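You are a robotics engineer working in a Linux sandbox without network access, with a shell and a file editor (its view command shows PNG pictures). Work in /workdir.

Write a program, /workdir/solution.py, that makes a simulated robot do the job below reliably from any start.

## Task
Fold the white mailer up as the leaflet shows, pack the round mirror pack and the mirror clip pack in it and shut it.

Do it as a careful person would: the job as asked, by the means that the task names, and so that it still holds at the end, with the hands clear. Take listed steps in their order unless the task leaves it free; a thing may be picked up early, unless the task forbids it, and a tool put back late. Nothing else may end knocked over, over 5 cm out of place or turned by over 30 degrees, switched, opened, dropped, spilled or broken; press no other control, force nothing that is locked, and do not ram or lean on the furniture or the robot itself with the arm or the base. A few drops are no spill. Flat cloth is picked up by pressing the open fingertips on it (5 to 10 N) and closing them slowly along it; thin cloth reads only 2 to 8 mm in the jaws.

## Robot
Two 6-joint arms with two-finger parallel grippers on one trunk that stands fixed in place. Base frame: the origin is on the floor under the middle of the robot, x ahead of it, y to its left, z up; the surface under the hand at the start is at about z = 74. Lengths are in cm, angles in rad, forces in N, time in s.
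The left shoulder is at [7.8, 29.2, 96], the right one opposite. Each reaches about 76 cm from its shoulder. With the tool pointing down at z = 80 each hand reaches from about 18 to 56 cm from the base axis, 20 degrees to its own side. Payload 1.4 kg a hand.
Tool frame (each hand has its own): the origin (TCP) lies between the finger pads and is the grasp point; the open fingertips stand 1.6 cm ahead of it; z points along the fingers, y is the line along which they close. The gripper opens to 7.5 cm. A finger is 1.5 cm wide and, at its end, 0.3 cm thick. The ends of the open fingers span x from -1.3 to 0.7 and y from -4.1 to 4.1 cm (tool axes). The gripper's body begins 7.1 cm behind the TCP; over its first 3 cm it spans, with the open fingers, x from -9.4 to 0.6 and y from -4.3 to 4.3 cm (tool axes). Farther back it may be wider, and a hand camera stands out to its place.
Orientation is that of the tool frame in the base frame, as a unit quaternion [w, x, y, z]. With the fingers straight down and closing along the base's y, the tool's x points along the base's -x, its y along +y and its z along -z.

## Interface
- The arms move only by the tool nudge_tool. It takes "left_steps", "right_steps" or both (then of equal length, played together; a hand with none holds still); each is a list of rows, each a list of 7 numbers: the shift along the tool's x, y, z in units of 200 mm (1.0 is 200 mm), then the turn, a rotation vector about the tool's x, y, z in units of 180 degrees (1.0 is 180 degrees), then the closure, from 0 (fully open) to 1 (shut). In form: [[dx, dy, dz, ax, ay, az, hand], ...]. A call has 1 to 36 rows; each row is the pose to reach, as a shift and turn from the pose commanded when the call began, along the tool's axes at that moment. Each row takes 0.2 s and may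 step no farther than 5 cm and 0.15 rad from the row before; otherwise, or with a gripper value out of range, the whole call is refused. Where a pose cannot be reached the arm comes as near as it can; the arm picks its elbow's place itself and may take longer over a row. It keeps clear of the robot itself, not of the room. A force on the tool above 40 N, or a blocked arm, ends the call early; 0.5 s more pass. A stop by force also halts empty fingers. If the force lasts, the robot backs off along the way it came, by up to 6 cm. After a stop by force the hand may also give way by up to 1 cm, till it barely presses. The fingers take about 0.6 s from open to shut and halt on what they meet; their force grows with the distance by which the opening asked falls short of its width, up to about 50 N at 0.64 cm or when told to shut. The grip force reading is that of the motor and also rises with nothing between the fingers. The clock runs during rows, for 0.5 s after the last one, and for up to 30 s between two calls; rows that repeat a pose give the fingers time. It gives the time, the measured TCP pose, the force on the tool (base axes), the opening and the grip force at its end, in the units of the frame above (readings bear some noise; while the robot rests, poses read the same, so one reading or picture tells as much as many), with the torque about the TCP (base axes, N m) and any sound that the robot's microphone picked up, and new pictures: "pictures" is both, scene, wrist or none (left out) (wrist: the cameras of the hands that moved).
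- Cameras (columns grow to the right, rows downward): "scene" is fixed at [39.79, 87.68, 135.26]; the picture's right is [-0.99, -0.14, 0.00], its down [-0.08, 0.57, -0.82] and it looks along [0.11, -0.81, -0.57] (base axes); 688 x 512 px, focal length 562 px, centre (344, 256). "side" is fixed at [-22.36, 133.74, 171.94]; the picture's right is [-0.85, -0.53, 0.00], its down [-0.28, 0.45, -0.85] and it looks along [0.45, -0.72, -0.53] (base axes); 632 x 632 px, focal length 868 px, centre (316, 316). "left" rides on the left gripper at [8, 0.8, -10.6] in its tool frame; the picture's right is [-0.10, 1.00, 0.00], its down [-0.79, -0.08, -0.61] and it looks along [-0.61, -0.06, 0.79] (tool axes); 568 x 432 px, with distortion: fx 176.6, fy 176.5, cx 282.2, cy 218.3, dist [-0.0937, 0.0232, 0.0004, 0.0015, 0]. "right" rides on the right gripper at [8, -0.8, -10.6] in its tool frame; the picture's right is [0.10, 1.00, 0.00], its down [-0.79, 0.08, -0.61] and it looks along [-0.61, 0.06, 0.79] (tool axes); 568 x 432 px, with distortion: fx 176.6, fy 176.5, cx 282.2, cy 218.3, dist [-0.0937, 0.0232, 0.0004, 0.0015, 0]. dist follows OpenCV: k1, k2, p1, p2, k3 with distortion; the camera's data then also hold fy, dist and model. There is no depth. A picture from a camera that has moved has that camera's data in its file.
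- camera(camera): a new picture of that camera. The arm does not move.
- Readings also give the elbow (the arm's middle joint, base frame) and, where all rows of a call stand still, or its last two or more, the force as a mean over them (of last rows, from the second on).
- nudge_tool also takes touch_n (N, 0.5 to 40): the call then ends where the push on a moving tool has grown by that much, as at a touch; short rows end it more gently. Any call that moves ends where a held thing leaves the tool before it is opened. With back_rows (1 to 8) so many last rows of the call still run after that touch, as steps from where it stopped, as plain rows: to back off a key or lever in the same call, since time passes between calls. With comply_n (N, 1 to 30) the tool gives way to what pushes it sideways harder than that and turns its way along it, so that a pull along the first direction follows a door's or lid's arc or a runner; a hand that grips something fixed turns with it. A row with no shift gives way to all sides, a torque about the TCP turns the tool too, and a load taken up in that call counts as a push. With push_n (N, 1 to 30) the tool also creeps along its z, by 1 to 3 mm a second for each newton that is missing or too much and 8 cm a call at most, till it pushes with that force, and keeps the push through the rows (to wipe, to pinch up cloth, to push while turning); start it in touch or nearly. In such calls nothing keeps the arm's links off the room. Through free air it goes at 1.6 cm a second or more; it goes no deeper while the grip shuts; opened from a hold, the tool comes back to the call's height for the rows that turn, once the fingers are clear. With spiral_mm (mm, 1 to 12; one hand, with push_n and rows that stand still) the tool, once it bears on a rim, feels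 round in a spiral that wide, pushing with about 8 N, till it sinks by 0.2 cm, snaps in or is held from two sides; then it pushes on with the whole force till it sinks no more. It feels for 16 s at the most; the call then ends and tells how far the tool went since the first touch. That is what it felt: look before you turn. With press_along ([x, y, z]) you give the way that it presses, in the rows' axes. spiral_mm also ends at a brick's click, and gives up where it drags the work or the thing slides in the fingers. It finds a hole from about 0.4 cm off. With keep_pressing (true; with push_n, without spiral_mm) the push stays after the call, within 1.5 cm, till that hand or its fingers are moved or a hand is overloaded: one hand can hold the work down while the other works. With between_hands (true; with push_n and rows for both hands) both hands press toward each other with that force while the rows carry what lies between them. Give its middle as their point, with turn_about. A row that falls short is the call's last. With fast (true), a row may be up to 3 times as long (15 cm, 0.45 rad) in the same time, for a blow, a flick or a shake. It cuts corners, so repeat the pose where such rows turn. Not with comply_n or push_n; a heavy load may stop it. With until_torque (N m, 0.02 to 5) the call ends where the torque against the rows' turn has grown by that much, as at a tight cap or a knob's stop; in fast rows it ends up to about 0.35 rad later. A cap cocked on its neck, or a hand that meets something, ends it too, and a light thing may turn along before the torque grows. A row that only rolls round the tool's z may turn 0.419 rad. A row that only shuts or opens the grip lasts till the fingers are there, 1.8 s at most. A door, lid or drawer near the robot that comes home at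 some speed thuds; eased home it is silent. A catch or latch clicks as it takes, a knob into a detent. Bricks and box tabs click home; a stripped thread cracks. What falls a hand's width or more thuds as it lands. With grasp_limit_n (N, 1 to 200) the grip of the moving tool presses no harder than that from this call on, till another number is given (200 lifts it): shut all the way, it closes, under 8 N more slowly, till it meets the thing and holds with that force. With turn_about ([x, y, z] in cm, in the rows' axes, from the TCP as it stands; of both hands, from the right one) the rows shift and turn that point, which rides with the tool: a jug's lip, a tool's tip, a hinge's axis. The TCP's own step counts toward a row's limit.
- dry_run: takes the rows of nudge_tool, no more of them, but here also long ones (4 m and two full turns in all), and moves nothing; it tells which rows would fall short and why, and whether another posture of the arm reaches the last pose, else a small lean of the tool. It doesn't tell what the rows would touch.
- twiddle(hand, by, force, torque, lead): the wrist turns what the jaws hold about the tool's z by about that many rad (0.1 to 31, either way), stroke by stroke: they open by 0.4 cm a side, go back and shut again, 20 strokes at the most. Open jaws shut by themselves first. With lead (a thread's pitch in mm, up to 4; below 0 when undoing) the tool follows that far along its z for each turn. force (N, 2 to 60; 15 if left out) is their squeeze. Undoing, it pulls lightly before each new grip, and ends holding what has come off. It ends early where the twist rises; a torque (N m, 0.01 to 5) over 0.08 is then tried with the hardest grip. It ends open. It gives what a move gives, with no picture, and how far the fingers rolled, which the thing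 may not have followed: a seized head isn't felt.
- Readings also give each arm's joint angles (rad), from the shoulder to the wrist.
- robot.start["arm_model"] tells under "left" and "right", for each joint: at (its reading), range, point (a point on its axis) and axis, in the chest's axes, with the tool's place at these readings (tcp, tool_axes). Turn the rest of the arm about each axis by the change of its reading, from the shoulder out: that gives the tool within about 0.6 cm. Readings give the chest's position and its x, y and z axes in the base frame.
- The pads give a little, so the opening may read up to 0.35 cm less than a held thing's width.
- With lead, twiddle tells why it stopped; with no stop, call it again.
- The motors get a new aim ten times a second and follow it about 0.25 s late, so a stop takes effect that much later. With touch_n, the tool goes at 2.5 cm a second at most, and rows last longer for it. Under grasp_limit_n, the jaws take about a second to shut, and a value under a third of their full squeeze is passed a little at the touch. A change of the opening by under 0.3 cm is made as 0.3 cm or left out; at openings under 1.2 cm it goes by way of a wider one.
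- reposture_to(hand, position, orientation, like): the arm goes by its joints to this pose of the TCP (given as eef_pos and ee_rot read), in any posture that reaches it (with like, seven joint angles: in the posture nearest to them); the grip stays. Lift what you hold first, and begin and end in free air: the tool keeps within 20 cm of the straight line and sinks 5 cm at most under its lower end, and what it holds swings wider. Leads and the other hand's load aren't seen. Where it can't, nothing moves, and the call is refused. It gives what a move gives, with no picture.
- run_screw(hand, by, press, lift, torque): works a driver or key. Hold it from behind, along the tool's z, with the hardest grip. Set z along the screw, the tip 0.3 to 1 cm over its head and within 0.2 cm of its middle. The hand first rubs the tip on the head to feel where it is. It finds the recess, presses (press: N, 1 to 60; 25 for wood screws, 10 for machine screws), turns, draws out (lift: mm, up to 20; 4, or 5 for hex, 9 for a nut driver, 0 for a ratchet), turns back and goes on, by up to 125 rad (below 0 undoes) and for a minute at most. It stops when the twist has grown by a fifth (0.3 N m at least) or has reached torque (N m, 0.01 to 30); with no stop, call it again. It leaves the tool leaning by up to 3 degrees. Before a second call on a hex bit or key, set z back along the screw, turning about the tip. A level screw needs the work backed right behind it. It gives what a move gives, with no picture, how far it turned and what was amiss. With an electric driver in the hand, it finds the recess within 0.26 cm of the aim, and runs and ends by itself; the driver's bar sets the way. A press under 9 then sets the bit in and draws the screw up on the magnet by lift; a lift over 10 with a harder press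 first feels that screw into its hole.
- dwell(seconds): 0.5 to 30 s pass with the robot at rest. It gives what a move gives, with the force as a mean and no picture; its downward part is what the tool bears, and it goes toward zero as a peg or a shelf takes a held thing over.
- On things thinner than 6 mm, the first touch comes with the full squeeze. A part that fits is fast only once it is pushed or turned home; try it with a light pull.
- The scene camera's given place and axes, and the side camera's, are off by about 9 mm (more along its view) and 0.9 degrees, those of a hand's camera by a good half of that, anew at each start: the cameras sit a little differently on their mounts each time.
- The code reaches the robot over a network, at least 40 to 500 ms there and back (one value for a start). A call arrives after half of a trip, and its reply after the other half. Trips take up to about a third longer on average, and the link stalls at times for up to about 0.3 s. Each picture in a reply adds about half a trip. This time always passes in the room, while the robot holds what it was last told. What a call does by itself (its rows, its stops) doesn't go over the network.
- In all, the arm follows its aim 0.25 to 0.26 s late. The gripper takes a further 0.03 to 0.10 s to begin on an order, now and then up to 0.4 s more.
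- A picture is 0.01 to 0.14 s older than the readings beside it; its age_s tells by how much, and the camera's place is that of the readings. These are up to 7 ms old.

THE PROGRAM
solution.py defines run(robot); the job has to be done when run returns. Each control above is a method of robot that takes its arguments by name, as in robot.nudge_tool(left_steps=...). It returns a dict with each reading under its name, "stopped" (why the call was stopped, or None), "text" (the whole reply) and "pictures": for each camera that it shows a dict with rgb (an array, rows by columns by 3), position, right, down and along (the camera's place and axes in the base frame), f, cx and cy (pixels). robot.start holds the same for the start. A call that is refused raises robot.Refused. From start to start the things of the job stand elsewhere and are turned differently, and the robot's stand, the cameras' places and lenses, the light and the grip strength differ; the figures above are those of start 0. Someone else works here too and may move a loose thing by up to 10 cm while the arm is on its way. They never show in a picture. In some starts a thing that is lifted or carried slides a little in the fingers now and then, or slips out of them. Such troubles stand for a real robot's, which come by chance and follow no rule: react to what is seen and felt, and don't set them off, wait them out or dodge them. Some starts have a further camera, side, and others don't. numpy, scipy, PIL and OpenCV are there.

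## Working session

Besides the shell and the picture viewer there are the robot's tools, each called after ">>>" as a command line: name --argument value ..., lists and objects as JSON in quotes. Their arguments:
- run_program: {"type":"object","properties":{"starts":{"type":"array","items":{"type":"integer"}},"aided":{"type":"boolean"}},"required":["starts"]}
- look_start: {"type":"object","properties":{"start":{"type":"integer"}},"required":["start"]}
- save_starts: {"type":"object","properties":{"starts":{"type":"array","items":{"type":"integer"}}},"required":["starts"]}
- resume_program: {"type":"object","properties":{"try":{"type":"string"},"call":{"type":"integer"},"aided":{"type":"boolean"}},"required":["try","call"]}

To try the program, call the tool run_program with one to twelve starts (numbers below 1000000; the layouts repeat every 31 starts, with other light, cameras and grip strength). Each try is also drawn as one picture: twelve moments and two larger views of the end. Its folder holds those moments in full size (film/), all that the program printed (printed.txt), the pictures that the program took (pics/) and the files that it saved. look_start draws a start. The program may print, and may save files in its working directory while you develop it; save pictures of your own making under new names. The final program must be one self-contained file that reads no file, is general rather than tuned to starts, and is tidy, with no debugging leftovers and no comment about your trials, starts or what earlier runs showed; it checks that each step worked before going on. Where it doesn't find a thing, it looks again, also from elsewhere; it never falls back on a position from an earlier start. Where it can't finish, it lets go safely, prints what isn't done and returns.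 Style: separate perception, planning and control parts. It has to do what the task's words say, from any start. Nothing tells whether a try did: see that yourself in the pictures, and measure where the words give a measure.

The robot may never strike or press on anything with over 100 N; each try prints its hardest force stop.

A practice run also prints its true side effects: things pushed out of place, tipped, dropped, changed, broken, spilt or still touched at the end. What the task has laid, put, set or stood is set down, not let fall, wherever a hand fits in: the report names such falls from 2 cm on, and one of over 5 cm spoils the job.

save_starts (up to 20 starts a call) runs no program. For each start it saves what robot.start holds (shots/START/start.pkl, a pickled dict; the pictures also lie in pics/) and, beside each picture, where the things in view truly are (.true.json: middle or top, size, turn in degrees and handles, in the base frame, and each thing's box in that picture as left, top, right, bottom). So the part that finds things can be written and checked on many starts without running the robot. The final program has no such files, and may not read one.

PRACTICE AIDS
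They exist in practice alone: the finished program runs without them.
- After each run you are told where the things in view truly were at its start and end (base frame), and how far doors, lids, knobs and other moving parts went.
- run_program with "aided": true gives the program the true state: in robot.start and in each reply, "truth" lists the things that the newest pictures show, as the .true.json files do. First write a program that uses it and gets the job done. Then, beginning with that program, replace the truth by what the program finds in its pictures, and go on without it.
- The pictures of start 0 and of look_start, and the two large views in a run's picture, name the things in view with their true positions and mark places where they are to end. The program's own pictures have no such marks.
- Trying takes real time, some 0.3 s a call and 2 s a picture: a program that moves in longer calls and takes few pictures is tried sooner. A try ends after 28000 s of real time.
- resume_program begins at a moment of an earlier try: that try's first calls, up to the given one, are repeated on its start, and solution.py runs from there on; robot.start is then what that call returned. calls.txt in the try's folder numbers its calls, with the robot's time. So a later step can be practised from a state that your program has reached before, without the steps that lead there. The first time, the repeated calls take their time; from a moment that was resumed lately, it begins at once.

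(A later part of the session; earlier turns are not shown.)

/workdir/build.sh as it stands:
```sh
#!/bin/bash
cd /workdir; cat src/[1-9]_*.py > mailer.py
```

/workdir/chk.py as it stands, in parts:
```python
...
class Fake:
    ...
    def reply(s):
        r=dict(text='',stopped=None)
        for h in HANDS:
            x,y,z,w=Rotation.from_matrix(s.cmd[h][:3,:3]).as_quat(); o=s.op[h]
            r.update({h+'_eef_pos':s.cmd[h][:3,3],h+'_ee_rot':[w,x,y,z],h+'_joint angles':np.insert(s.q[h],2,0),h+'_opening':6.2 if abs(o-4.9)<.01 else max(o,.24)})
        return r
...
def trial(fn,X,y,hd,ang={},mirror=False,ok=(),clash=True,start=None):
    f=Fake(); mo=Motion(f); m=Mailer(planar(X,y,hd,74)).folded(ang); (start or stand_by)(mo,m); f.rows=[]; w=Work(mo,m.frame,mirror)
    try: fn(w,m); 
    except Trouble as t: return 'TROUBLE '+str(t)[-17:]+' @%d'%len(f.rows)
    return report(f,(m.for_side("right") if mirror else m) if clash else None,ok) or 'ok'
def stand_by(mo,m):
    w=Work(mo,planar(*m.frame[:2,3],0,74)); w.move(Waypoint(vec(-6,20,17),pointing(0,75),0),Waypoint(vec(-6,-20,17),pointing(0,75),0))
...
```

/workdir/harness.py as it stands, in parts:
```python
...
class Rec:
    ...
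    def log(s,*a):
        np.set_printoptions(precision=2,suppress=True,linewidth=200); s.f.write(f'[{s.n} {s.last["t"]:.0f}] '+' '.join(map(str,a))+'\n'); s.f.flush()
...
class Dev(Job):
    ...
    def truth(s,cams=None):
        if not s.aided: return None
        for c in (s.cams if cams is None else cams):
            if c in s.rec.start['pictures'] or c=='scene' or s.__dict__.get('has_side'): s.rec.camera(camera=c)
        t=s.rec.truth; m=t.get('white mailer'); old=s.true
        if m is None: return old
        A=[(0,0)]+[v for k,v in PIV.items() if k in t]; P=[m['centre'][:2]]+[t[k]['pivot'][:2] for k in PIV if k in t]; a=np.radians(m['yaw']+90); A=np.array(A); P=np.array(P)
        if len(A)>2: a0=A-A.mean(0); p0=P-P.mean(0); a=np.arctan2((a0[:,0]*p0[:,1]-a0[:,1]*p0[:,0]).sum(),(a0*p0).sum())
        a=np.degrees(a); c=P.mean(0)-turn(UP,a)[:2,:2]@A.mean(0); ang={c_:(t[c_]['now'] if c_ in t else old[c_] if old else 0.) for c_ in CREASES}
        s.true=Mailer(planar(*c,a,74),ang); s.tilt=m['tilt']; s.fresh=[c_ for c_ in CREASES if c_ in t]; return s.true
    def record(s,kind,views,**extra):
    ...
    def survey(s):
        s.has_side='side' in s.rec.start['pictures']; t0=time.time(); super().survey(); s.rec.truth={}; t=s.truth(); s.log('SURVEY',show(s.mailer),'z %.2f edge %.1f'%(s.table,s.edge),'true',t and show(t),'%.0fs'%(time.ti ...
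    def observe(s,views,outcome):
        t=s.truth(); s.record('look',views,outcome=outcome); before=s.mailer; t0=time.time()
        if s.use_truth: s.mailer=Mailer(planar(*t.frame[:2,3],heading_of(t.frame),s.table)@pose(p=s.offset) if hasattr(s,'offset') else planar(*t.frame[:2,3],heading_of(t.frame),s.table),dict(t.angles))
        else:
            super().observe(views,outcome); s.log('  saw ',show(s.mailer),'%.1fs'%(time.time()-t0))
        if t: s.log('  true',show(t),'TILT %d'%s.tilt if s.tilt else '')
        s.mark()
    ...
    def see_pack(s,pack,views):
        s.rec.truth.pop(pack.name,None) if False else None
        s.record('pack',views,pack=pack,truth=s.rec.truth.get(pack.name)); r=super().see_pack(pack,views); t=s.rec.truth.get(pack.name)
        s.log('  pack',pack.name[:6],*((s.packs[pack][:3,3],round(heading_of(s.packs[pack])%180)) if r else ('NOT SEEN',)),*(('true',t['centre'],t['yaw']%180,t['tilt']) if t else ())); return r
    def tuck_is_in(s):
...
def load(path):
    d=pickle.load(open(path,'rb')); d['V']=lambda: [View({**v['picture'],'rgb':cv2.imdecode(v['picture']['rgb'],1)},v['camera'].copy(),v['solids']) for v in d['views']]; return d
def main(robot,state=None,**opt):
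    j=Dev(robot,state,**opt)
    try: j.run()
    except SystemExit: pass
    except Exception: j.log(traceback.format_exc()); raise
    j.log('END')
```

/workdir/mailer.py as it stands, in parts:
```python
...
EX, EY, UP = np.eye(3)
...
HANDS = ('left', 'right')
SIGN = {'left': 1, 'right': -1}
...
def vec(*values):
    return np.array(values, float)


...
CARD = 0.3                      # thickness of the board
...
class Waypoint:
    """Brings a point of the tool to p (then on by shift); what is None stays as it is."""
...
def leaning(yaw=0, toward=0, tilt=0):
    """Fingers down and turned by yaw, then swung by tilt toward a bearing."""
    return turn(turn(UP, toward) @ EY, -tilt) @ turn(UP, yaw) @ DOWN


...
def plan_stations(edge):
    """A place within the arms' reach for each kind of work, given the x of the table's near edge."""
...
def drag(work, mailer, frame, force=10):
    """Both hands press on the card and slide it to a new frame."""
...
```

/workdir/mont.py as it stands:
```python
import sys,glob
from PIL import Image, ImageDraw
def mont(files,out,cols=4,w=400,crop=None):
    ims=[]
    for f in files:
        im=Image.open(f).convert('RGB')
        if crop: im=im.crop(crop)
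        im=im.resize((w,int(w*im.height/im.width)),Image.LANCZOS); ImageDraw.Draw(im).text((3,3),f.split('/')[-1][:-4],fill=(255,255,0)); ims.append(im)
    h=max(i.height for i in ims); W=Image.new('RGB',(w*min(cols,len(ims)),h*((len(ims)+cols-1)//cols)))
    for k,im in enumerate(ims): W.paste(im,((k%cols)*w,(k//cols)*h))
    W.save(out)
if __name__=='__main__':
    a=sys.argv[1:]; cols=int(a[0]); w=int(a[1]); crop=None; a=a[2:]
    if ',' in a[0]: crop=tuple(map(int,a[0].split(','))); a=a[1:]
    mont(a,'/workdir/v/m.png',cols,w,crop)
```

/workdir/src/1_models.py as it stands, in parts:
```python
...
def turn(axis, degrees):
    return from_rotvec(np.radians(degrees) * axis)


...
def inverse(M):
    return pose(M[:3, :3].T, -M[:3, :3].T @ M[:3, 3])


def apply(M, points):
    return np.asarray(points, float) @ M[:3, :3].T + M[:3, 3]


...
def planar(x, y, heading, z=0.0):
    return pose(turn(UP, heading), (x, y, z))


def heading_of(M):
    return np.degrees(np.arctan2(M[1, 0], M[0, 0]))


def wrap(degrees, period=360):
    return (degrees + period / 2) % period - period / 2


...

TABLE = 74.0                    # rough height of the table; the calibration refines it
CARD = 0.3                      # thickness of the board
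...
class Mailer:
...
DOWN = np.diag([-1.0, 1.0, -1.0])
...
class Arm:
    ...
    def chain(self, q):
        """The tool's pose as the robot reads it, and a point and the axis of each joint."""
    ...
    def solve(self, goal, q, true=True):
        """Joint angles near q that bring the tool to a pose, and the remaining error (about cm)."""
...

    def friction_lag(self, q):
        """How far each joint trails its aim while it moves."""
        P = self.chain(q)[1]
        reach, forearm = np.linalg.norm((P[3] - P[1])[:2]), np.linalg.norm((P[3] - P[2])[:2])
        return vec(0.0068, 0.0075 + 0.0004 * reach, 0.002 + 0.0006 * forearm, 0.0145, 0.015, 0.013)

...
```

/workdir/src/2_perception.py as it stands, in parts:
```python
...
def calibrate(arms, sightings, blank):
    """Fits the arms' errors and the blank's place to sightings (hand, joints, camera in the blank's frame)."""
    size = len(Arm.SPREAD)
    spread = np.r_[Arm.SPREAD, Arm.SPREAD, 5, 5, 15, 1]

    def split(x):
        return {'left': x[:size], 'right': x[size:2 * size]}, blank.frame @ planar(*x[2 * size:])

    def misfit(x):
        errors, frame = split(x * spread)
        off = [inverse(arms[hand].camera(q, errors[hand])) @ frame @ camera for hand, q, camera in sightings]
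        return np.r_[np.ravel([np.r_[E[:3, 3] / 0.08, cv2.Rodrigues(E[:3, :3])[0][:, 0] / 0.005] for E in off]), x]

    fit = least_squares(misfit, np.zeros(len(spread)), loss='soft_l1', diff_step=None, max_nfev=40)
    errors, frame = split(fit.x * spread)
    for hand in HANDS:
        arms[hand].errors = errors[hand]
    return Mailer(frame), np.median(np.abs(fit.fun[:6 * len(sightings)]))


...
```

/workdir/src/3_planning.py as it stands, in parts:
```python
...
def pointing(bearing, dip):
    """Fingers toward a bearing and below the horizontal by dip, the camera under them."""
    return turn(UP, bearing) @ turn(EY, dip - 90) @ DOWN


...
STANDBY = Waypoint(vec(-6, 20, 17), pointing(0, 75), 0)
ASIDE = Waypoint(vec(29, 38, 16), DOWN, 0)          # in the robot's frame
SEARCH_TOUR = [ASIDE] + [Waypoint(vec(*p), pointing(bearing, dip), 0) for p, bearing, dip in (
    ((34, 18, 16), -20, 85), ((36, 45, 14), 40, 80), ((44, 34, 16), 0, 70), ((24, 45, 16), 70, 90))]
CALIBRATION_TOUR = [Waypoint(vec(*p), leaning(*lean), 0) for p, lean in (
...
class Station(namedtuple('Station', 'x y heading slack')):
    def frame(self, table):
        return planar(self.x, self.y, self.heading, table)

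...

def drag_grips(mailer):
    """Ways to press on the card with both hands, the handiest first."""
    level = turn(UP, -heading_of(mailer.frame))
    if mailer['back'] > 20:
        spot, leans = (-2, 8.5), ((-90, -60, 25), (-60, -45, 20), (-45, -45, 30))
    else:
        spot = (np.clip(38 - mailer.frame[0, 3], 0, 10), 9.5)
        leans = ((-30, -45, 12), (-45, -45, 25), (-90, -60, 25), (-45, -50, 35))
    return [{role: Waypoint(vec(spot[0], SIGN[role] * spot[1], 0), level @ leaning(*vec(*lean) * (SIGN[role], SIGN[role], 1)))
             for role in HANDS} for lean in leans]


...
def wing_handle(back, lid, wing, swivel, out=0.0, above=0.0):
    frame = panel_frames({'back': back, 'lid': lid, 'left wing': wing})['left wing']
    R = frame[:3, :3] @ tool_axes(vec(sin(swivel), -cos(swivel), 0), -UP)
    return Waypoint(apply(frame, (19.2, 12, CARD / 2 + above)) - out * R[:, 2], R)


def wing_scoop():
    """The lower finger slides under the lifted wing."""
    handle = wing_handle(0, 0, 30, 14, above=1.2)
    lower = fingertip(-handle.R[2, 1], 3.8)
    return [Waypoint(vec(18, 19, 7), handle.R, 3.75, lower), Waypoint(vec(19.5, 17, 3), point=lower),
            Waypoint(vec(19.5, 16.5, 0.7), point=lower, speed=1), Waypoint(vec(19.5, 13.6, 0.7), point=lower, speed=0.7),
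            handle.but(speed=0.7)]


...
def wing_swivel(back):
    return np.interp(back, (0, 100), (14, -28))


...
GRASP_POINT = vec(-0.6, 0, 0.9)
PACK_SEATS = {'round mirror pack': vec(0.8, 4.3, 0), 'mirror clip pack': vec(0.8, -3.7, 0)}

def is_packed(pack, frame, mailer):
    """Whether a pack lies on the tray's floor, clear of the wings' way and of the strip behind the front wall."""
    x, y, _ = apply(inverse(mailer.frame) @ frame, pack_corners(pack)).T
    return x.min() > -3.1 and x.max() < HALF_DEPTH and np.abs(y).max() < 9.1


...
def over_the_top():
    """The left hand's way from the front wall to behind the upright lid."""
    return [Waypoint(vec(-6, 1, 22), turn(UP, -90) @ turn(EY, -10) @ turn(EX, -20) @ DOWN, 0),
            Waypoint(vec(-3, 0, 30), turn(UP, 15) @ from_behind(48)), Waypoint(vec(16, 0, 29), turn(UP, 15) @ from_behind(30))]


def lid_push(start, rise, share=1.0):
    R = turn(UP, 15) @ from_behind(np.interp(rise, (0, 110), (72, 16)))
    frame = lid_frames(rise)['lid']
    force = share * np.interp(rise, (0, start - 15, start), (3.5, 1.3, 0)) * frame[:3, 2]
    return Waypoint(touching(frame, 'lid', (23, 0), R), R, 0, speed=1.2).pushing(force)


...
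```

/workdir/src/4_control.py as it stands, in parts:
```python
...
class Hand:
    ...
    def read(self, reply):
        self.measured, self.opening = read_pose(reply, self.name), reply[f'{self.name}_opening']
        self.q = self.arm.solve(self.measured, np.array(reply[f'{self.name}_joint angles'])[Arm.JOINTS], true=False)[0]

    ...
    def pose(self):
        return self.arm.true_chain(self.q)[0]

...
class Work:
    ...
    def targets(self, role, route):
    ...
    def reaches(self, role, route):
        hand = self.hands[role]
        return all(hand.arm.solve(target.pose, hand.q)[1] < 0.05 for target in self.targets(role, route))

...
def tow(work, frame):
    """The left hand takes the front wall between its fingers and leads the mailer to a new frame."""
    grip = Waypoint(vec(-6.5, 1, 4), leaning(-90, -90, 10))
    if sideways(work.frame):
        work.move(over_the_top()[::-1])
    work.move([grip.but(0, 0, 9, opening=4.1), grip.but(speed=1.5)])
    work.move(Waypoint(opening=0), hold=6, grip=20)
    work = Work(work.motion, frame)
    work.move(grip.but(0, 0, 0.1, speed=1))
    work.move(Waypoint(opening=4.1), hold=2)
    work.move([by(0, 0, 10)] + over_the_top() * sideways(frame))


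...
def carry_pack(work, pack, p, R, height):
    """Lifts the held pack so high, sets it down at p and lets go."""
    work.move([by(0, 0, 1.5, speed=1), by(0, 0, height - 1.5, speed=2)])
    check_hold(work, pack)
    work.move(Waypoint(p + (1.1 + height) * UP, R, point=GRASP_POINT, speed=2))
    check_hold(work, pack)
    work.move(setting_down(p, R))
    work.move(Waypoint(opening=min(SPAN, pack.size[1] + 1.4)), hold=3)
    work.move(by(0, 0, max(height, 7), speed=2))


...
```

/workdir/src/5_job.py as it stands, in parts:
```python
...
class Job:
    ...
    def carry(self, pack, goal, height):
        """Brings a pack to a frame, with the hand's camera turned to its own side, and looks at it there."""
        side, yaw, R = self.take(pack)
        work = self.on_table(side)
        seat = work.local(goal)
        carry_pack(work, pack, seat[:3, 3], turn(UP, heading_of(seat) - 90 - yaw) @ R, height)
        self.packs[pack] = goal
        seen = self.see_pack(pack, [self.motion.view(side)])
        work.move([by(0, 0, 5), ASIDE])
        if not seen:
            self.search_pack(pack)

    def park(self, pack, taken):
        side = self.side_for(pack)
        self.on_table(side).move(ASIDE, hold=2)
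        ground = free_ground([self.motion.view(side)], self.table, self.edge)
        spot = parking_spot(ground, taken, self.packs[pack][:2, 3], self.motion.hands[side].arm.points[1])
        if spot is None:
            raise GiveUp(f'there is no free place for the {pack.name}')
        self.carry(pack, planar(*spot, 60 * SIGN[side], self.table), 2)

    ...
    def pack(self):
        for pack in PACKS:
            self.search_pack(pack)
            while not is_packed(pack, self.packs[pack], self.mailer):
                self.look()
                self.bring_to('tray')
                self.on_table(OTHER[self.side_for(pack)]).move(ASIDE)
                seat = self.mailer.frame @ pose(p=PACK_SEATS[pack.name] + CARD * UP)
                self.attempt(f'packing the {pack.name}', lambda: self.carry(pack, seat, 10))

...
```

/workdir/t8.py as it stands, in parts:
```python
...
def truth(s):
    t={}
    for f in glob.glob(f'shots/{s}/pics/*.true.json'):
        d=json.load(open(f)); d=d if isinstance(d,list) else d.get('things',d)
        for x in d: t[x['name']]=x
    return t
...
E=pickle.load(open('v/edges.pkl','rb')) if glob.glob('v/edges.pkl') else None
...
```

```bash
cd /workdir; python3 - <<'E'
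p='/workdir/src/5_job.py'; s=open(p).read()
s=s.replace('''        """Brings a pack to a frame, with the hand's camera turned to its own side, and looks at it there."""''','''        """Brings a pack to a frame and looks at it there."""''')
s=s.replace("turn(UP, heading_of(seat) - 90 - yaw) @ R, height)","turn(UP, wrap(heading_of(seat) + 70, 180) - 70 - yaw) @ R, height)")
s=s.replace("planar(*spot, 60 * SIGN[side], self.table)","planar(*spot, -20 * SIGN[side], self.table)")
s=s.replace("self.mailer.frame @ pose(p=PACK_SEATS[pack.name] + CARD * UP)","self.mailer.frame @ planar(*PACK_SEATS[pack.name], 90, CARD)")
open(p,'w').write(s)
p='/workdir/src/3_planning.py'; s=open(p).read()
s=s.replace("{'round mirror pack': vec(0.8, 4.3, 0), 'mirror clip pack': vec(0.8, -3.7, 0)}","{'round mirror pack': (0.8, 4.3), 'mirror clip pack': (0.8, -3.7)}")
s=s.replace("def drag_grips(mailer):","def drag_grips(mailer, goal):").replace("np.clip(38 - mailer.frame[0, 3], 0, 10)","np.clip(38.5 - min(mailer.frame[0, 3], goal[0, 3]), 0, 10)")
open(p,'w').write(s)
p='/workdir/src/4_control.py'; s=open(p).read()
s=s.replace("drag_grips(mailer)","drag_grips(mailer, frame)")
open(p,'w').write(s)
E
./build.sh; sed -i 's/for n,e,o in Pool(2).imap(job,\(.*\)): print.*/for n,e,o in Pool(2).imap(job,\1): print(n,"edge",e," | ".join(o).replace("the ","").replace("mirror ",""))/' t8.py
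export OMP_NUM_THREADS=1; time python3 t8.py "[1,0,30,8]";  python3 t8.py "range(31)" "lifting a wing"
```

```text
The mailer is folded, packed and shut.
The mailer is folded, packed and shut.
The mailer is folded, packed and shut.
The mailer is folded, packed and shut.
1 edge 22.5 moving mailer for back: lplate=-1.7 rplate=-0.2 | raising back wall: lJ3=2.1 | lifting front wall: llink:lid=-1.6 | lifting left wall: lf:lfe=0.0 lbody:lfe=0.4 lf:lbe=0.0 | lifting right wall: rbody:lid=0.3 rf:rfe=0.0 rbody:rfe=0.0 rf:rbe=0.0 rbody:rwing=0.5 | packing round pack: lf:back=0.3 lf:lid=0.3 | creasing left wing: rf:front=0.0 rbody:front=0.4 | folding left wing: rf:front=0.0 rbody:front=0.4 lf:tuck=0.2 lbody:lwing=0.2 | creasing right wing: lf:front=0.0 lbody:front=0.4 | folding right wing: lf:front=0.0 lbody:front=0.4 rf:tuck=0.2 rbody:rwing=0.2 | creasing tuck flap: rf:front=0.0 rbody:front=0.4 | moving mailer for shut: lJ3=3.7 lEXT=-1.2 | lowering lid: lbody:tuck=0.0 lwrist:tuck=0.1 | shutting lid: rbody:tuck=0.0
0 edge 27.5 moving mailer for back: lplate=-1.6 rplate=0.4 | raising back wall: lJ3=1.5 | lifting front wall: llink:lid=-2.2 lJ3=5.9 | lifting left wall: lf:lfe=0.0 lbody:lfe=0.0 lf:lbe=0.0 | lifting right wall: rbody:lid=0.3 rf:rfe=0.0 rbody:rfe=0.1 rf:rbe=0.0 rbody:rwing=0.4 | packing round pack: lf:back=0.3 lf:lid=0.3 | creasing left wing: rf:front=0.0 rbody:front=0.4 | folding left wing: rf:front=0.0 rbody:front=0.4 lf:tuck=0.2 lbody:lwing=0.2 | creasing right wing: lf:front=0.0 lbody:front=0.4 | folding right wing: lf:front=0.0 lbody:front=0.4 rf:tuck=0.2 rbody:rwing=0.2 | creasing tuck flap: rf:front=0.0 rbody:front=0.4 | moving mailer for shut: lJ3=3.7 lEXT=-1.2 | lowering lid: lbody:tuck=0.0 lwrist:tuck=0.1 | shutting lid: rbody:tuck=0.0
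30 edge 31.5 moving mailer for back: TROUBLE a pose is out of left arm's reach @75 | moving mailer for back: rEXT=0.5 rplate=-2.7 lplate=-2.9 | lifting a wing: lEXT=0.6 | lifting left wall: lf:lfe=0.0 lbody:lfe=0.5 lf:lbe=0.0 | lifting right wall: rbody:lid=0.3 rf:rfe=0.0 rbody:rfe=0.0 rf:rbe=0.0 rbody:rwing=0.5 | packing round pack: lf:back=0.3 lf:lid=0.3 | packing clip pack: rJ3=4.1 rEXT=0.3 | creasing left wing: rf:front=0.0 rbody:front=0.4 | folding left wing: rf:front=0.0 rbody:front=0.4 lf:tuck=0.2 lbody:lwing=0.2 | creasing right wing: lf:front=0.0 lbody:front=0.4 | folding right wing: lf:front=0.0 lbody:front=0.4 rf:tuck=0.2 rbody:rwing=0.2 | creasing tuck flap: rf:front=0.0 rbody:front=0.4 | moving mailer for shut: TROUBLE a pose is out of left arm's reach @47 | moving mailer for shut: lEXT=-0.5 | lowering lid: lbody:tuck=0.0 lwrist:tuck=0.1 | shutting lid: rbody:tuck=0.0
8 edge 27.0 moving mailer for back: rEXT=-0.8 lplate=-3.6 rplate=-4.8 | raising back wall: lJ3=1.5 | lifting front wall: llink:lid=-2.2 | lifting left wall: lf:lfe=0.0 lbody:lfe=0.0 lf:lbe=0.0 | lifting right wall: rbody:lid=0.3 rf:rfe=0.0 rbody:rfe=0.1 rf:rbe=0.0 rbody:rwing=0.4 | packing round pack: lf:back=0.3 lf:lid=0.3 | creasing left wing: rf:front=0.0 rbody:front=0.4 | folding left wing: rf:front=0.0 rbody:front=0.4 lf:tuck=0.2 lbody:lwing=0.2 | creasing right wing: lf:front=0.0 lbody:front=0.4 | folding right wing: lf:front=0.0 lbody:front=0.4 rf:tuck=0.2 rbody:rwing=0.2 | creasing tuck flap: rf:front=0.0 rbody:front=0.4 | moving mailer for shut: lJ3=3.7 lEXT=-1.2 | lowering lid: lbody:tuck=0.0 lwrist:tuck=0.1 | shutting lid: rbody:tuck=0.0
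0 edge 27.5 moving mailer for back: lplate=-1.6 rplate=0.4
1 edge 22.5 moving mailer for back: lplate=-1.7 rplate=-0.2
2 edge 17.5 moving mailer for back: lplate=-0.8
3 edge 22.5 moving mailer for back: lplate=-1.5
4 edge 22.5 moving mailer for back: rplate=-4.5 lplate=-0.6
5 edge 17.5 moving mailer for back: lplate=0.5
6 edge 0.0 
7 edge 17.5 
8 edge 27.0 moving mailer for back: rEXT=-0.8 lplate=-3.6 rplate=-4.8
9 edge 22.0 moving mailer for back: rEXT=-1.6 rplate=-4.3
10 edge 16.0 
11 edge 17.5 moving mailer for back: lplate=-1.5
12 edge 22.5 moving mailer for back: lplate=-1.8 rplate=0.3
13 edge 27.0 moving mailer for back: lplate=-1.0 rplate=-1.1
14 edge 22.5 moving mailer for back: rEXT=-1.2 rplate=-1.2
15 edge 17.5 moving mailer for back: lplate=-1.4 rplate=-1.1
16 edge 17.5 moving mailer for back: rplate=-4.9 lplate=-1.0
17 edge 27.0 moving mailer for back: rEXT=-1.6 rplate=-4.5 lplate=-2.8
18 edge 17.5 
19 edge 27.0 moving mailer for back: rEXT=-0.9 lplate=-1.3 rplate=-0.0
20 edge 17.5 moving mailer for back: rEXT=-1.6 rplate=-7.1 lplate=-3.8 rJ2=4.3
21 edge 22.5 moving mailer for back: rEXT=0.5 rplate=-1.0
22 edge 16.0 moving mailer for back: lplate=-0.4 rplate=0.5
23 edge 22.5 moving mailer for back: rEXT=-0.7 rplate=-1.4 lplate=-1.2
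24 edge 22.5 moving mailer for back: lplate=-1.0
25 edge 0.0 
26 edge 22.5 moving mailer for back: rEXT=-1.5 rplate=-0.7
27 edge 17.5 moving mailer for back: lplate=-0.4
28 edge 17.0 moving mailer for back: rEXT=0.1
29 edge 27.5 moving mailer for back: lplate=-1.8 rplate=0.1
30 edge 31.5 moving mailer for back: TROUBLE a pose is out of left arm's reach @75 | moving mailer for back: rEXT=0.5 rplate=-2.7 lplate=-2.9
real	0m43.553s
user	1m22.871s
sys	0m0.147s
```

```bash
cd /workdir; python3 - <<'E'
p='chk.py'; s=open(p).read()
s=s.replace("""x,y,z,w=Rotation.from_matrix(s.cmd[h][:3,:3]).as_quat(); o=s.op[h]""","""C=s.H[h].arm.chain(s.tq[h])[0]; x,y,z,w=Rotation.from_matrix(C[:3,:3]).as_quat(); o=s.op[h]""").replace("h+'_eef_pos':s.cmd[h][:3,3]","h+'_eef_pos':C[:3,3]").replace("np.insert(s.q[h],2,0)","np.insert(s.tq[h],2,0)")
open(p,'w').write(s)
E
cat > t10.py <<'E'
from t8 import *
def run1(a):
    n,lean,u0,v=a; t=truth(n)['white mailer']; goal=plan_stations(E[n])['back'].frame(74)
    def grips(mailer,goal):
        level=turn(UP,-heading_of(mailer.frame)); spot=(np.clip(u0-min(mailer.frame[0,3],goal[0,3]),-5,10),v)
        return [{role: Waypoint(vec(spot[0], SIGN[role] * spot[1], 0), level @ leaning(*vec(*lean) * (SIGN[role], SIGN[role], 1))) for role in HANDS}]
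    M.drag_grips=grips
    try: return trial(lambda w,m: drag(w,m,goal),*t['centre'][:2],t['yaw']+90,clash=False,start=lambda mo,m: stand_by(mo,Mailer(planar(*np.clip(m.frame[:2,3],(34,-8),(44,8)),0,74))))
    except GiveUp: return 'X'
if __name__=='__main__':
  P=Pool(2)
  for lean,u0,v in eval(sys.argv[1]):
    N=[0,4,7,8,9,10,14,16,17,20,27,30]; R=P.map(run1,[(n,lean,u0,v) for n in N]); print(lean,u0,v,'; '.join(f'{n}:{r}' for n,r in zip(N,R) if r!='ok'))
E
OMP_NUM_THREADS=1 python3 t10.py "[((-90,-60,25),34,9.5),((-90,-50,25),34,13),((-75,-45,25),35,13),((-90,-40,30),35,14),((-90,-30,22),34,15),((-70,-30,25),36,15)]"
```

```text
(-90, -60, 25) 34 9.5 20:rEXT=-1.5
(-90, -50, 25) 34 13 20:rEXT=-0.5; 27:rplate=-0.0
(-75, -45, 25) 35 13 20:rEXT=-1.6; 30:rEXT=0.7
(-90, -40, 30) 35 14 10:lplate=-0.6; 27:rplate=-1.2
(-90, -30, 22) 34 15 10:lplate=-0.7; 20:rEXT=-1.6; 27:rplate=-1.3
(-70, -30, 25) 36 15 10:lplate=0.2; 20:X; 27:rplate=-0.6; 30:rEXT=0.2
```

```bash
cd /workdir; python3 - <<'E'
import re
p='/workdir/src/3_planning.py'; s=open(p).read()
a=s.index("    level = turn(UP, -heading_of(mailer.frame))"); b=s.index("    return [{role: Waypoint(vec(spot[0]")
s=s[:a]+'''    level = turn(UP, -heading_of(mailer.frame))
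    x = -2 if mailer['back'] > 20 else np.clip(34 - min(mailer.frame[0, 3], goal[0, 3]), -2, 10)
'''+s[b:]
s=s.replace('''    return [{role: Waypoint(vec(spot[0], SIGN[role] * spot[1], 0), level @ leaning(*vec(*lean) * (SIGN[role], SIGN[role], 1)))
             for role in HANDS} for lean in leans]''','''    return [{role: Waypoint(vec(x, 9 * s, 0), level @ leaning(-90 * s, -60 * s, tilt)) for role, s in SIGN.items()}
            for tilt in (25, 33, 40)]''')
a=s.index('''    return [Waypoint(vec(-6, 1, 22)'''); b=s.index("def lid_push(")
s=s[:a]+'''    R = pointing(-120, 65)
    return [Waypoint(vec(-8, 6, 18), R, 0), Waypoint(vec(-6, 11, 27), R), Waypoint(vec(16, 11, 27), R, 0)]


'''+s[b:]
s=s.replace("wing_handle(0, 0, 30, 14, above=1.2)","wing_handle(0, 0, 30, wing_swivel(0), above=1.2)")
open(p,'w').write(s)
p='/workdir/src/4_control.py'; s=open(p).read()
s=s.replace('''        return all(hand.arm.solve(target.pose, hand.q)[1] < 0.05 for target in self.targets(role, route))''','''        return all(hand.arm.reaches(target.pose, hand.q) for target in self.targets(role, route))''')
open(p,'w').write(s)
p='/workdir/src/1_models.py'; s=open(p).read()
s=s.replace('''    def friction_lag(self''','''    def reaches(self, goal, q):
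        """Whether the tool gets to a pose with the elbow still bent."""
        q, miss = self.solve(goal, q)
        joints = self.chain(q)[1]
        return miss < 0.05 and np.linalg.norm(joints[3] - joints[1]) < 49.5

    def friction_lag(self''')
open(p,'w').write(s)
E
./build.sh; export OMP_NUM_THREADS=1; python3 t8.py "[1,30]" | sed -e 's/lifting left wall.*packing round//' -e 's/creasing left wing.*creasing tuck//';  python3 t8.py "range(31)" "lifting a wing" | grep ':'
```

```text
The mailer is folded, packed and shut.
The mailer is folded, packed and shut.
1 edge 22.5 raising back wall: lJ3=2.1 |  pack: lf:back=0.3 lf:lid=0.3 |  flap: rf:front=0.0 rbody:front=0.4 | moving mailer for shut: lJ3=3.7 lEXT=-1.2 | lowering lid: lbody:tuck=0.0 lwrist:tuck=0.1 | shutting lid: rbody:tuck=0.0
30 edge 31.5  pack: lf:back=0.3 lf:lid=0.3 | packing clip pack: rJ3=4.1 rEXT=0.3 |  flap: rf:front=0.0 rbody:front=0.4 | moving mailer for shut: TROUBLE a pose is out of left arm's reach @47 | moving mailer for shut: lEXT=-0.5 | lowering lid: lbody:tuck=0.0 lwrist:tuck=0.1 | shutting lid: rbody:tuck=0.0
```

```bash
cd /workdir; python3 - <<'E'
p='/workdir/src/4_control.py'; s=open(p).read()
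s=s.replace("Waypoint(vec(-6.5, 1, 4), leaning(-90, -90, 10))","Waypoint(vec(-6.5, 2.5, 4), leaning(-90, -90, 20))").replace("pack.size[1] + 1.4","pack.size[1] + 1.2")
open(p,'w').write(s)
p='/workdir/src/3_planning.py'; s=open(p).read()
s=s.replace("x.min() > -3.1","x.min() > -2.9")
open(p,'w').write(s)
E
./build.sh; export OMP_NUM_THREADS=1; python3 t8.py "[1,30]" | sed -e 's/lifting left wall.*packing round//' -e 's/creasing left wing.*creasing tuck//'
cp solution.py old_solution.py; cat > solution.py <<'E'
import sys; sys.path.insert(0,'/workdir')
import harness
def run(robot): harness.main(robot,use_truth=True)
E
cat > lg.sh <<'E'
#!/bin/bash
# lg.sh [n-th last run] [width] 
d=$(ls -d /workdir/runs/* | tail -${1:-1} | head -1); echo $d; cat $d/log.txt | cut -c1-${2:-200}
E
```

```text
The mailer is folded, packed and shut.
1 edge 22.5 raising back wall: lJ3=2.1 |  pack: lf:back=0.4 lf:lid=0.4 |  flap: rf:front=0.0 rbody:front=0.4 | lowering lid: lbody:tuck=0.0 lwrist:tuck=0.1 | shutting lid: rbody:tuck=0.0
30 edge 31.5  pack: lf:back=0.4 lf:lid=0.4 | packing clip pack: rJ3=4.1 rEXT=0.3 |  flap: rf:front=0.0 rbody:front=0.4 | moving mailer for shut: lEXT=0.6 | lowering lid: lbody:tuck=0.0 lwrist:tuck=0.1 | shutting lid: rbody:tuck=0.0
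```

>>> run_program --starts '[1]' --aided true

```text
start 1: the program ran to its end; ended at 117 s after 69 calls; force stops 0; side effects: none; picture: runs/070_start1/film.png
truly, at the start (base frame, cm): white mailer middle [41.9, 0.4, 74.1], turned -102.0 degrees; round mirror pack middle [47.3, 37.3, 75.0], turned 138.0 degrees; white mailer inside top [42.3, 0.3, 74.3], turned -102.0 degrees; mirror clip pack middle [47.7, -33.3, 75.0], turned -54.0 degrees; white mailer right front ear middle [29.4, -10.8, 74.1], turned to -0.0 degrees (shut 90.0, open 0.0); white mailer left front ear middle [35.0, 15.6, 74.1], turned to -0.0 degrees (shut 90.0, open 0.0); white mailer right outer wall middle [38.9, -13.5, 74.1], turned to 0.0 degrees (shut 90.0, open 0.0); white mailer right wall top middle [38.1, -17.1, 74.1], turned to 0.0 degrees (shut 90.0, open 0.0); white mailer left wall top middle [45.6, 17.9, 74.1], turned to 0.0 degrees (shut 90.0, open 0.0); white mailer left outer wall middle [44.8, 14.3, 74.1], turned to 0.0 degrees (shut 90.0, open 0.0); white mailer right inner wall middle [37.4, -20.7, 74.1], turned to 0.0 degrees (shut 90.0, open 0.0); white mailer left inner wall middle [46.3, 21.4, 74.1], turned to 0.0 degrees (shut 90.0, open 0.0); white mailer front wall middle [32.1, 2.4, 74.1], turned to 0.0 degrees (shut 90.0, open 0.0); white mailer right back ear middle [48.7, -14.9, 74.1], turned to 0.0 degrees (shut 90.0, open 0.0); white mailer left back ear middle [54.3, 11.5, 74.1], turned to 0.0 degrees (shut 90.0, open 0.0); white mailer back wall middle [51.7, -1.7, 74.1], turned to -0.0 degrees (shut 90.0, open 0.0)
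truly, at the end (base frame, cm): white mailer middle [41.9, 0.4, 74.1], turned -102.0 degrees; round mirror pack middle [35.9, 48.6, 75.0], turned 160.0 degrees; white mailer inside top [42.3, 0.3, 74.3], turned -102.0 degrees; mirror clip pack middle [47.7, -33.3, 75.0], turned -54.0 degrees; white mailer right inner wall middle [37.4, -20.7, 74.1], turned to 0.0 degrees (shut 90.0, open 0.0); white mailer right wall top middle [38.1, -17.1, 74.1], turned to 0.0 degrees (shut 90.0, open 0.0); white mailer left front ear middle [35.0, 15.6, 74.1], turned to -0.0 degrees (shut 90.0, open 0.0); white mailer left inner wall middle [46.3, 21.4, 74.1], turned to 0.0 degrees (shut 90.0, open 0.0); white mailer left wall top middle [45.6, 17.9, 74.1], turned to 0.0 degrees (shut 90.0, open 0.0); white mailer right outer wall middle [38.9, -13.5, 74.1], turned to 0.0 degrees (shut 90.0, open 0.0); white mailer right front ear middle [29.4, -10.8, 74.1], turned to -0.0 degrees (shut 90.0, open 0.0); white mailer left outer wall middle [44.8, 14.3, 74.1], turned to 0.0 degrees (shut 90.0, open 0.0); white mailer right back ear middle [48.7, -14.9, 74.1], turned to 0.0 degrees (shut 90.0, open 0.0); white mailer front wall middle [32.1, 2.4, 74.1], turned to 0.0 degrees (shut 90.0, open 0.0); white mailer left back ear middle [54.3, 11.5, 74.1], turned to 0.0 degrees (shut 90.0, open 0.0); white mailer right lid wing middle [58.9, -15.8, 74.1], turned to 0.0 degrees (shut 90.0, open 0.0)
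truly, parts that move: white mailer right front ear turns from 90 (shut) to 0 (open) degrees: -0 at the start, -0 to -0 on the way, -0 at the end; white mailer left front ear turns from 90 (shut) to 0 (open) degrees: -0 at the start, -0 to -0 on the way, -0 at the end; white mailer right outer wall turns from 90 (shut) to 0 (open) degrees: 0 at the start, 0 to 0 on the way, 0 at the end; white mailer right wall top turns from 90 (shut) to 0 (open) degrees: 0 at the start, 0 to 0 on the way, 0 at the end; white mailer left wall top turns from 90 (shut) to 0 (open) degrees: 0 at the start, 0 to 0 on the way, 0 at the end; white mailer left outer wall turns from 90 (shut) to 0 (open) degrees: 0 at the start, 0 to 0 on the way, 0 at the end; white mailer right inner wall turns from 90 (shut) to 0 (open) degrees: 0 at the start, 0 to 0 on the way, 0 at the end; white mailer left inner wall turns from 90 (shut) to 0 (open) degrees: 0 at the start, 0 to 0 on the way, 0 at the end
calibration 16 misfit 0.36
Gave up (there is no free place for the mirror clip pack). Not done: making room, folding the tray, packing, shutting the lid.
```

```bash
cd /workdir; ./lg.sh; ls runs/070_start1/pics | tail -4; python3 mont.py 2 568 $(ls runs/070_start1/pics/*png | tail -1) $(ls runs/070_start1/pics/*scene*png | tail -1)
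```

```text
/workdir/runs/070_start1
[35 69] PRINT calibration 16 misfit 0.36
[37 69] SURVEY (41.3 0.7 -11.7)  z 74.34 edge 22.0 true (41.9 0.4 -11.9)  46s
[39 75]   pack round  NOT SEEN true [47.3, 37.3, 75.0] 138.0 0
[41 78]   pack round  [46.6  37.58 74.34] 140 true [47.3, 37.3, 75.0] 138.0 0
[42 80] == moving the round mirror pack aside 
[46 85]   pack round  [46.43 37.54 74.34] 48 true [47.3, 37.3, 75.0] 138.0 0
[55 100]   pack round  [34.68 48.86 74.34] 160 true [35.9, 48.6, 75.0] 160.0 0
[58 104]   pack mirror NOT SEEN true [47.7, -33.3, 75.0] 126.0 0
[60 107]   pack mirror [ 47.41 -32.86  74.34] 125 true [47.7, -33.3, 75.0] 126.0 0
[61 109] == moving the mirror clip pack aside 
[63 110] PRINT Gave up (there is no free place for the mirror clip pack). Not done: making room, folding the tray, packing, shutting the lid.
[69 117] END
075_right.json
075_right.png
079_right.json
079_right.png
```

View /workdir/v/m.png

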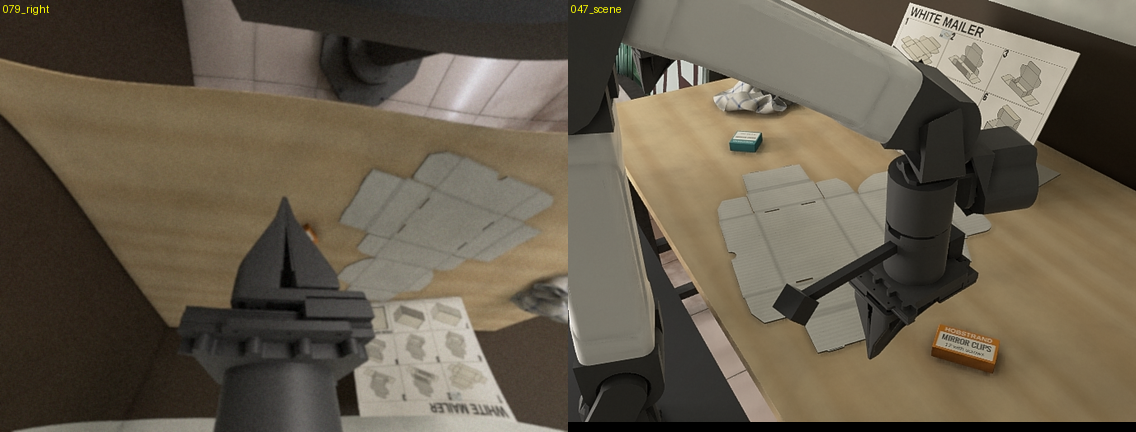

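```bash
cd /workdir; python3 - <<'E'
p='/workdir/src/3_planning.py'; s=open(p).read()
s=s.replace("ASIDE = Waypoint(vec(29, 38, 16), DOWN, 0)     ","ASIDE = Waypoint(vec(33, 40, 16), pointing(0, 66), 0)")
s=s.replace("((34, 18, 16), -20, 85), ((36, 45, 14), 40, 80), ((44, 34, 16), 0, 70), ((24, 45, 16), 70, 90))]","((34, 18, 18), -20, 70), ((34, 48, 14), 40, 70), ((46, 34, 16), 0, 60), ((24, 45, 16), 70, 90))]")
open(p,'w').write(s)
p='/workdir/src/2_perception.py'; s=open(p).read()
s=s.replace("5, 5, 15, 1]","5, 5, 15, 0.1]")
open(p,'w').write(s)
p='/workdir/src/1_models.py'; s=open(p).read()
s=s.replace("# rough height of the table; the calibration refines it","# height of the table; the calibration refines it")
open(p,'w').write(s)
p='harness.py'; s=open(p).read()
s=s.replace("s.rec.truth={}; t=s.truth(); s.log('SURVEY'","s.rec.truth={}; t=s.truth(); s.C=s.mailer.frame@inverse(t.frame) if t else np.eye(4); s.log('SURVEY'")
a=s.index("        if s.use_truth: s.mailer="); b=s.index("        else:\n            super().observe")
s=s[:a]+"        if s.use_truth: s.mailer=Mailer(t.frame,dict(t.angles))\n"+s[b:]
s=s.replace("s.true=Mailer(planar(*c,a,74),ang)","s.true=Mailer(s.__dict__.get('C',np.eye(4))@planar(*c,a,74),ang)")
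s=s.replace("*(('true',t['centre'],t['yaw']%180,t['tilt'])","*(('true',apply(s.C,t['centre']),t['yaw']%180,t['tilt'])")
s=s.replace("        s.rec.truth.pop(pack.name,None) if False else None\n","")
open(p,'w').write(s)
E
./build.sh; export OMP_NUM_THREADS=1; python3 t8.py "[1,30]" "lifting a wing"
```

```text
1 edge 22.5 
30 edge 31.5 
```

>>> run_program --starts '[1]' --aided true

```text
start 1: the program ran to its end; ended at 310 s after 146 calls; force stops 0; side effects: none; picture: runs/071_start1/film.png
truly, at the start (base frame, cm): white mailer middle [41.9, 0.4, 74.1], turned -102.0 degrees; round mirror pack middle [47.3, 37.3, 75.0], turned 138.0 degrees; white mailer inside top [42.3, 0.3, 74.3], turned -102.0 degrees; mirror clip pack middle [47.7, -33.3, 75.0], turned -54.0 degrees; white mailer right front ear middle [29.4, -10.8, 74.1], turned to -0.0 degrees (shut 90.0, open 0.0); white mailer left front ear middle [35.0, 15.6, 74.1], turned to -0.0 degrees (shut 90.0, open 0.0); white mailer right outer wall middle [38.9, -13.5, 74.1], turned to 0.0 degrees (shut 90.0, open 0.0); white mailer right wall top middle [38.1, -17.1, 74.1], turned to 0.0 degrees (shut 90.0, open 0.0); white mailer left wall top middle [45.6, 17.9, 74.1], turned to 0.0 degrees (shut 90.0, open 0.0); white mailer left outer wall middle [44.8, 14.3, 74.1], turned to 0.0 degrees (shut 90.0, open 0.0); white mailer right inner wall middle [37.4, -20.7, 74.1], turned to 0.0 degrees (shut 90.0, open 0.0); white mailer left inner wall middle [46.3, 21.4, 74.1], turned to 0.0 degrees (shut 90.0, open 0.0); white mailer front wall middle [32.1, 2.4, 74.1], turned to 0.0 degrees (shut 90.0, open 0.0); white mailer right back ear middle [48.7, -14.9, 74.1], turned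 to 0.0 degrees (shut 90.0, open 0.0); white mailer left back ear middle [54.3, 11.5, 74.1], turned to 0.0 degrees (shut 90.0, open 0.0); white mailer back wall middle [51.7, -1.7, 74.1], turned to -0.0 degrees (shut 90.0, open 0.0)
truly, at the end (base frame, cm): white mailer middle [35.1, 6.8, 74.2], turned -91.0 degrees; round mirror pack middle [38.0, 43.4, 75.0], turned 160.0 degrees; white mailer inside top [35.5, 6.8, 74.3], turned -91.0 degrees; mirror clip pack middle [37.2, -43.5, 75.0], turned 20.0 degrees; white mailer right inner wall middle [34.8, -14.7, 74.2], turned to 0.0 degrees (shut 90.0, open 0.0); white mailer right wall top middle [34.8, -11.0, 74.2], turned to 0.0 degrees (shut 90.0, open 0.0); white mailer right front ear middle [25.0, -6.5, 74.2], turned to 0.0 degrees (shut 90.0, open 0.0); white mailer left front ear middle [25.5, 20.5, 74.2], turned to 0.0 degrees (shut 90.0, open 0.0); white mailer left wall top middle [35.4, 24.7, 74.2], turned to -0.0 degrees (shut 90.0, open 0.0); white mailer right outer wall middle [34.9, -7.4, 74.2], turned to -0.0 degrees (shut 90.0, open 0.0); white mailer left inner wall middle [35.5, 28.4, 74.2], turned to -0.0 degrees (shut 90.0, open 0.0); white mailer left outer wall middle [35.4, 21.0, 74.2], turned to 0.0 degrees (shut 90.0, open 0.0); white mailer right back ear middle [44.8, -6.8, 74.2], turned to 0.0 degrees (shut 90.0, open 0.0); white mailer left back ear middle [45.2, 20.2, 74.2], turned to 0.3 degrees (shut 90.0, open 0.0); white mailer front wall middle [25.1, 7.0, 74.2], turned to 0.1 degrees (shut 90.0, open 0.0); white mailer back wall middle [45.1, 6.7, 74.2], turned to -0.1 degrees (shut 90.0, open 0.0)
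truly, parts that move: white mailer right front ear turns from 90 (shut) to 0 (open) degrees: -0 at the start, -0 to -0 on the way, 0 at the end; white mailer left front ear turns from 90 (shut) to 0 (open) degrees: -0 at the start, -0 to -0 on the way, 0 at the end; white mailer right outer wall turns from 90 (shut) to 0 (open) degrees: 0 at the start, -0.1 to 0 on the way, -0 at the end; white mailer right wall top turns from 90 (shut) to 0 (open) degrees: 0 at the start, 0 to 0 on the way, 0 at the end; white mailer left wall top turns from 90 (shut) to 0 (open) degrees: 0 at the start, 0 to 0 on the way, -0 at the end; white mailer left outer wall turns from 90 (shut) to 0 (open) degrees: 0 at the start, 0 to 0.1 on the way, 0 at the end; white mailer right inner wall turns from 90 (shut) to 0 (open) degrees: 0 at the start, 0 to 0 on the way, 0 at the end; white mailer left inner wall turns from 90 (shut) to 0 (open) degrees: 0 at the start, 0 to 0 on the way, -0 at the end
calibration 16 misfit 0.37
Gave up (lifting a wing failed 4 times). Not done: folding the tray, packing, shutting the lid.
```

```bash
cd /workdir; ./lg.sh
```

```text
/workdir/runs/071_start1
[35 69] PRINT calibration 16 misfit 0.37
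[37 69] SURVEY (41.2 0.6 -11.7)  z 74.03 edge 21.5 true (41.9 0.4 -12.0)  45s
[39 76]   pack round  [45.48 37.73 74.03] 48 true [46.47 37.55 75.03] 138.0 0
[40 77] == moving the round mirror pack aside 
[44 82]   pack round  [46.4  37.49 74.03] 48 true [46.47 37.55 75.03] 138.0 0
[53 97]   pack round  [36.77 43.72 74.03] 70 true [37.14 43.61 75.03] 160.0 0
[56 101]   pack mirror [ 46.51 -33.36  74.03] 126 true [ 47.2  -33.04  75.03] 126.0 0
[57 102] == moving the mirror clip pack aside 
[61 107]   pack mirror [ 47.08 -32.85  74.03] 127 true [ 47.2  -33.04  75.03] 126.0 0
[70 125]   pack mirror [ 36.56 -43.49  74.03] 21 true [ 36.75 -43.29  75.03] 20.0 0
[76 130]   true (41.2 0.6 -11.6)  
[76 130] == moving the mailer for back 
[84 149]   true (35.6 5.4 -3.7)  
[84 149] == moving the mailer for back 1
[92 166]   true (34.4 6.2 -1.9)  
[92 166] == lifting a wing 
[104 194]   true (34.3 6.1 -1.9)  
[104 194] == lifting a wing 1
[116 228]   true (34.1 6.1 -2.4)  
[116 228] == lifting a wing 2
[128 263]   true (34.3 6.5 -1.6)  
[128 263] == lifting a wing 3
[140 303]   true (34.5 7.0 -0.5)  
[140 303] == lifting a wing 4
[140 303] PRINT Gave up (lifting a wing failed 4 times). Not done: folding the tray, packing, shutting the lid.
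[146 310] END
```

```bash
cd /workdir; python3 - <<'E'
from harness import *
d=load('runs/071_start1/look0104.pkl'); print(d['fresh'])
E
ls runs/071_start1/pics | grep png | tail -22 | tr '\n' ' '; python3 mont.py 2 568 $(ls runs/071_start1/pics/*png | tail -4)
```

```text
['front', 'back', 'left front ear', 'left back ear', 'left outer', 'left top', 'left inner', 'right front ear', 'right back ear', 'right outer', 'right top', 'right inner']
103_side.png 104_scene.png 110_left.png 111_right.png 112_side.png 113_scene.png 124_left.png 125_right.png 126_side.png 127_scene.png 138_left.png 139_right.png 140_side.png 141_scene.png 152_left.png 153_right.png 154_side.png 155_scene.png 165_left.png 166_right.png 167_side.png 168_scene.png 
```

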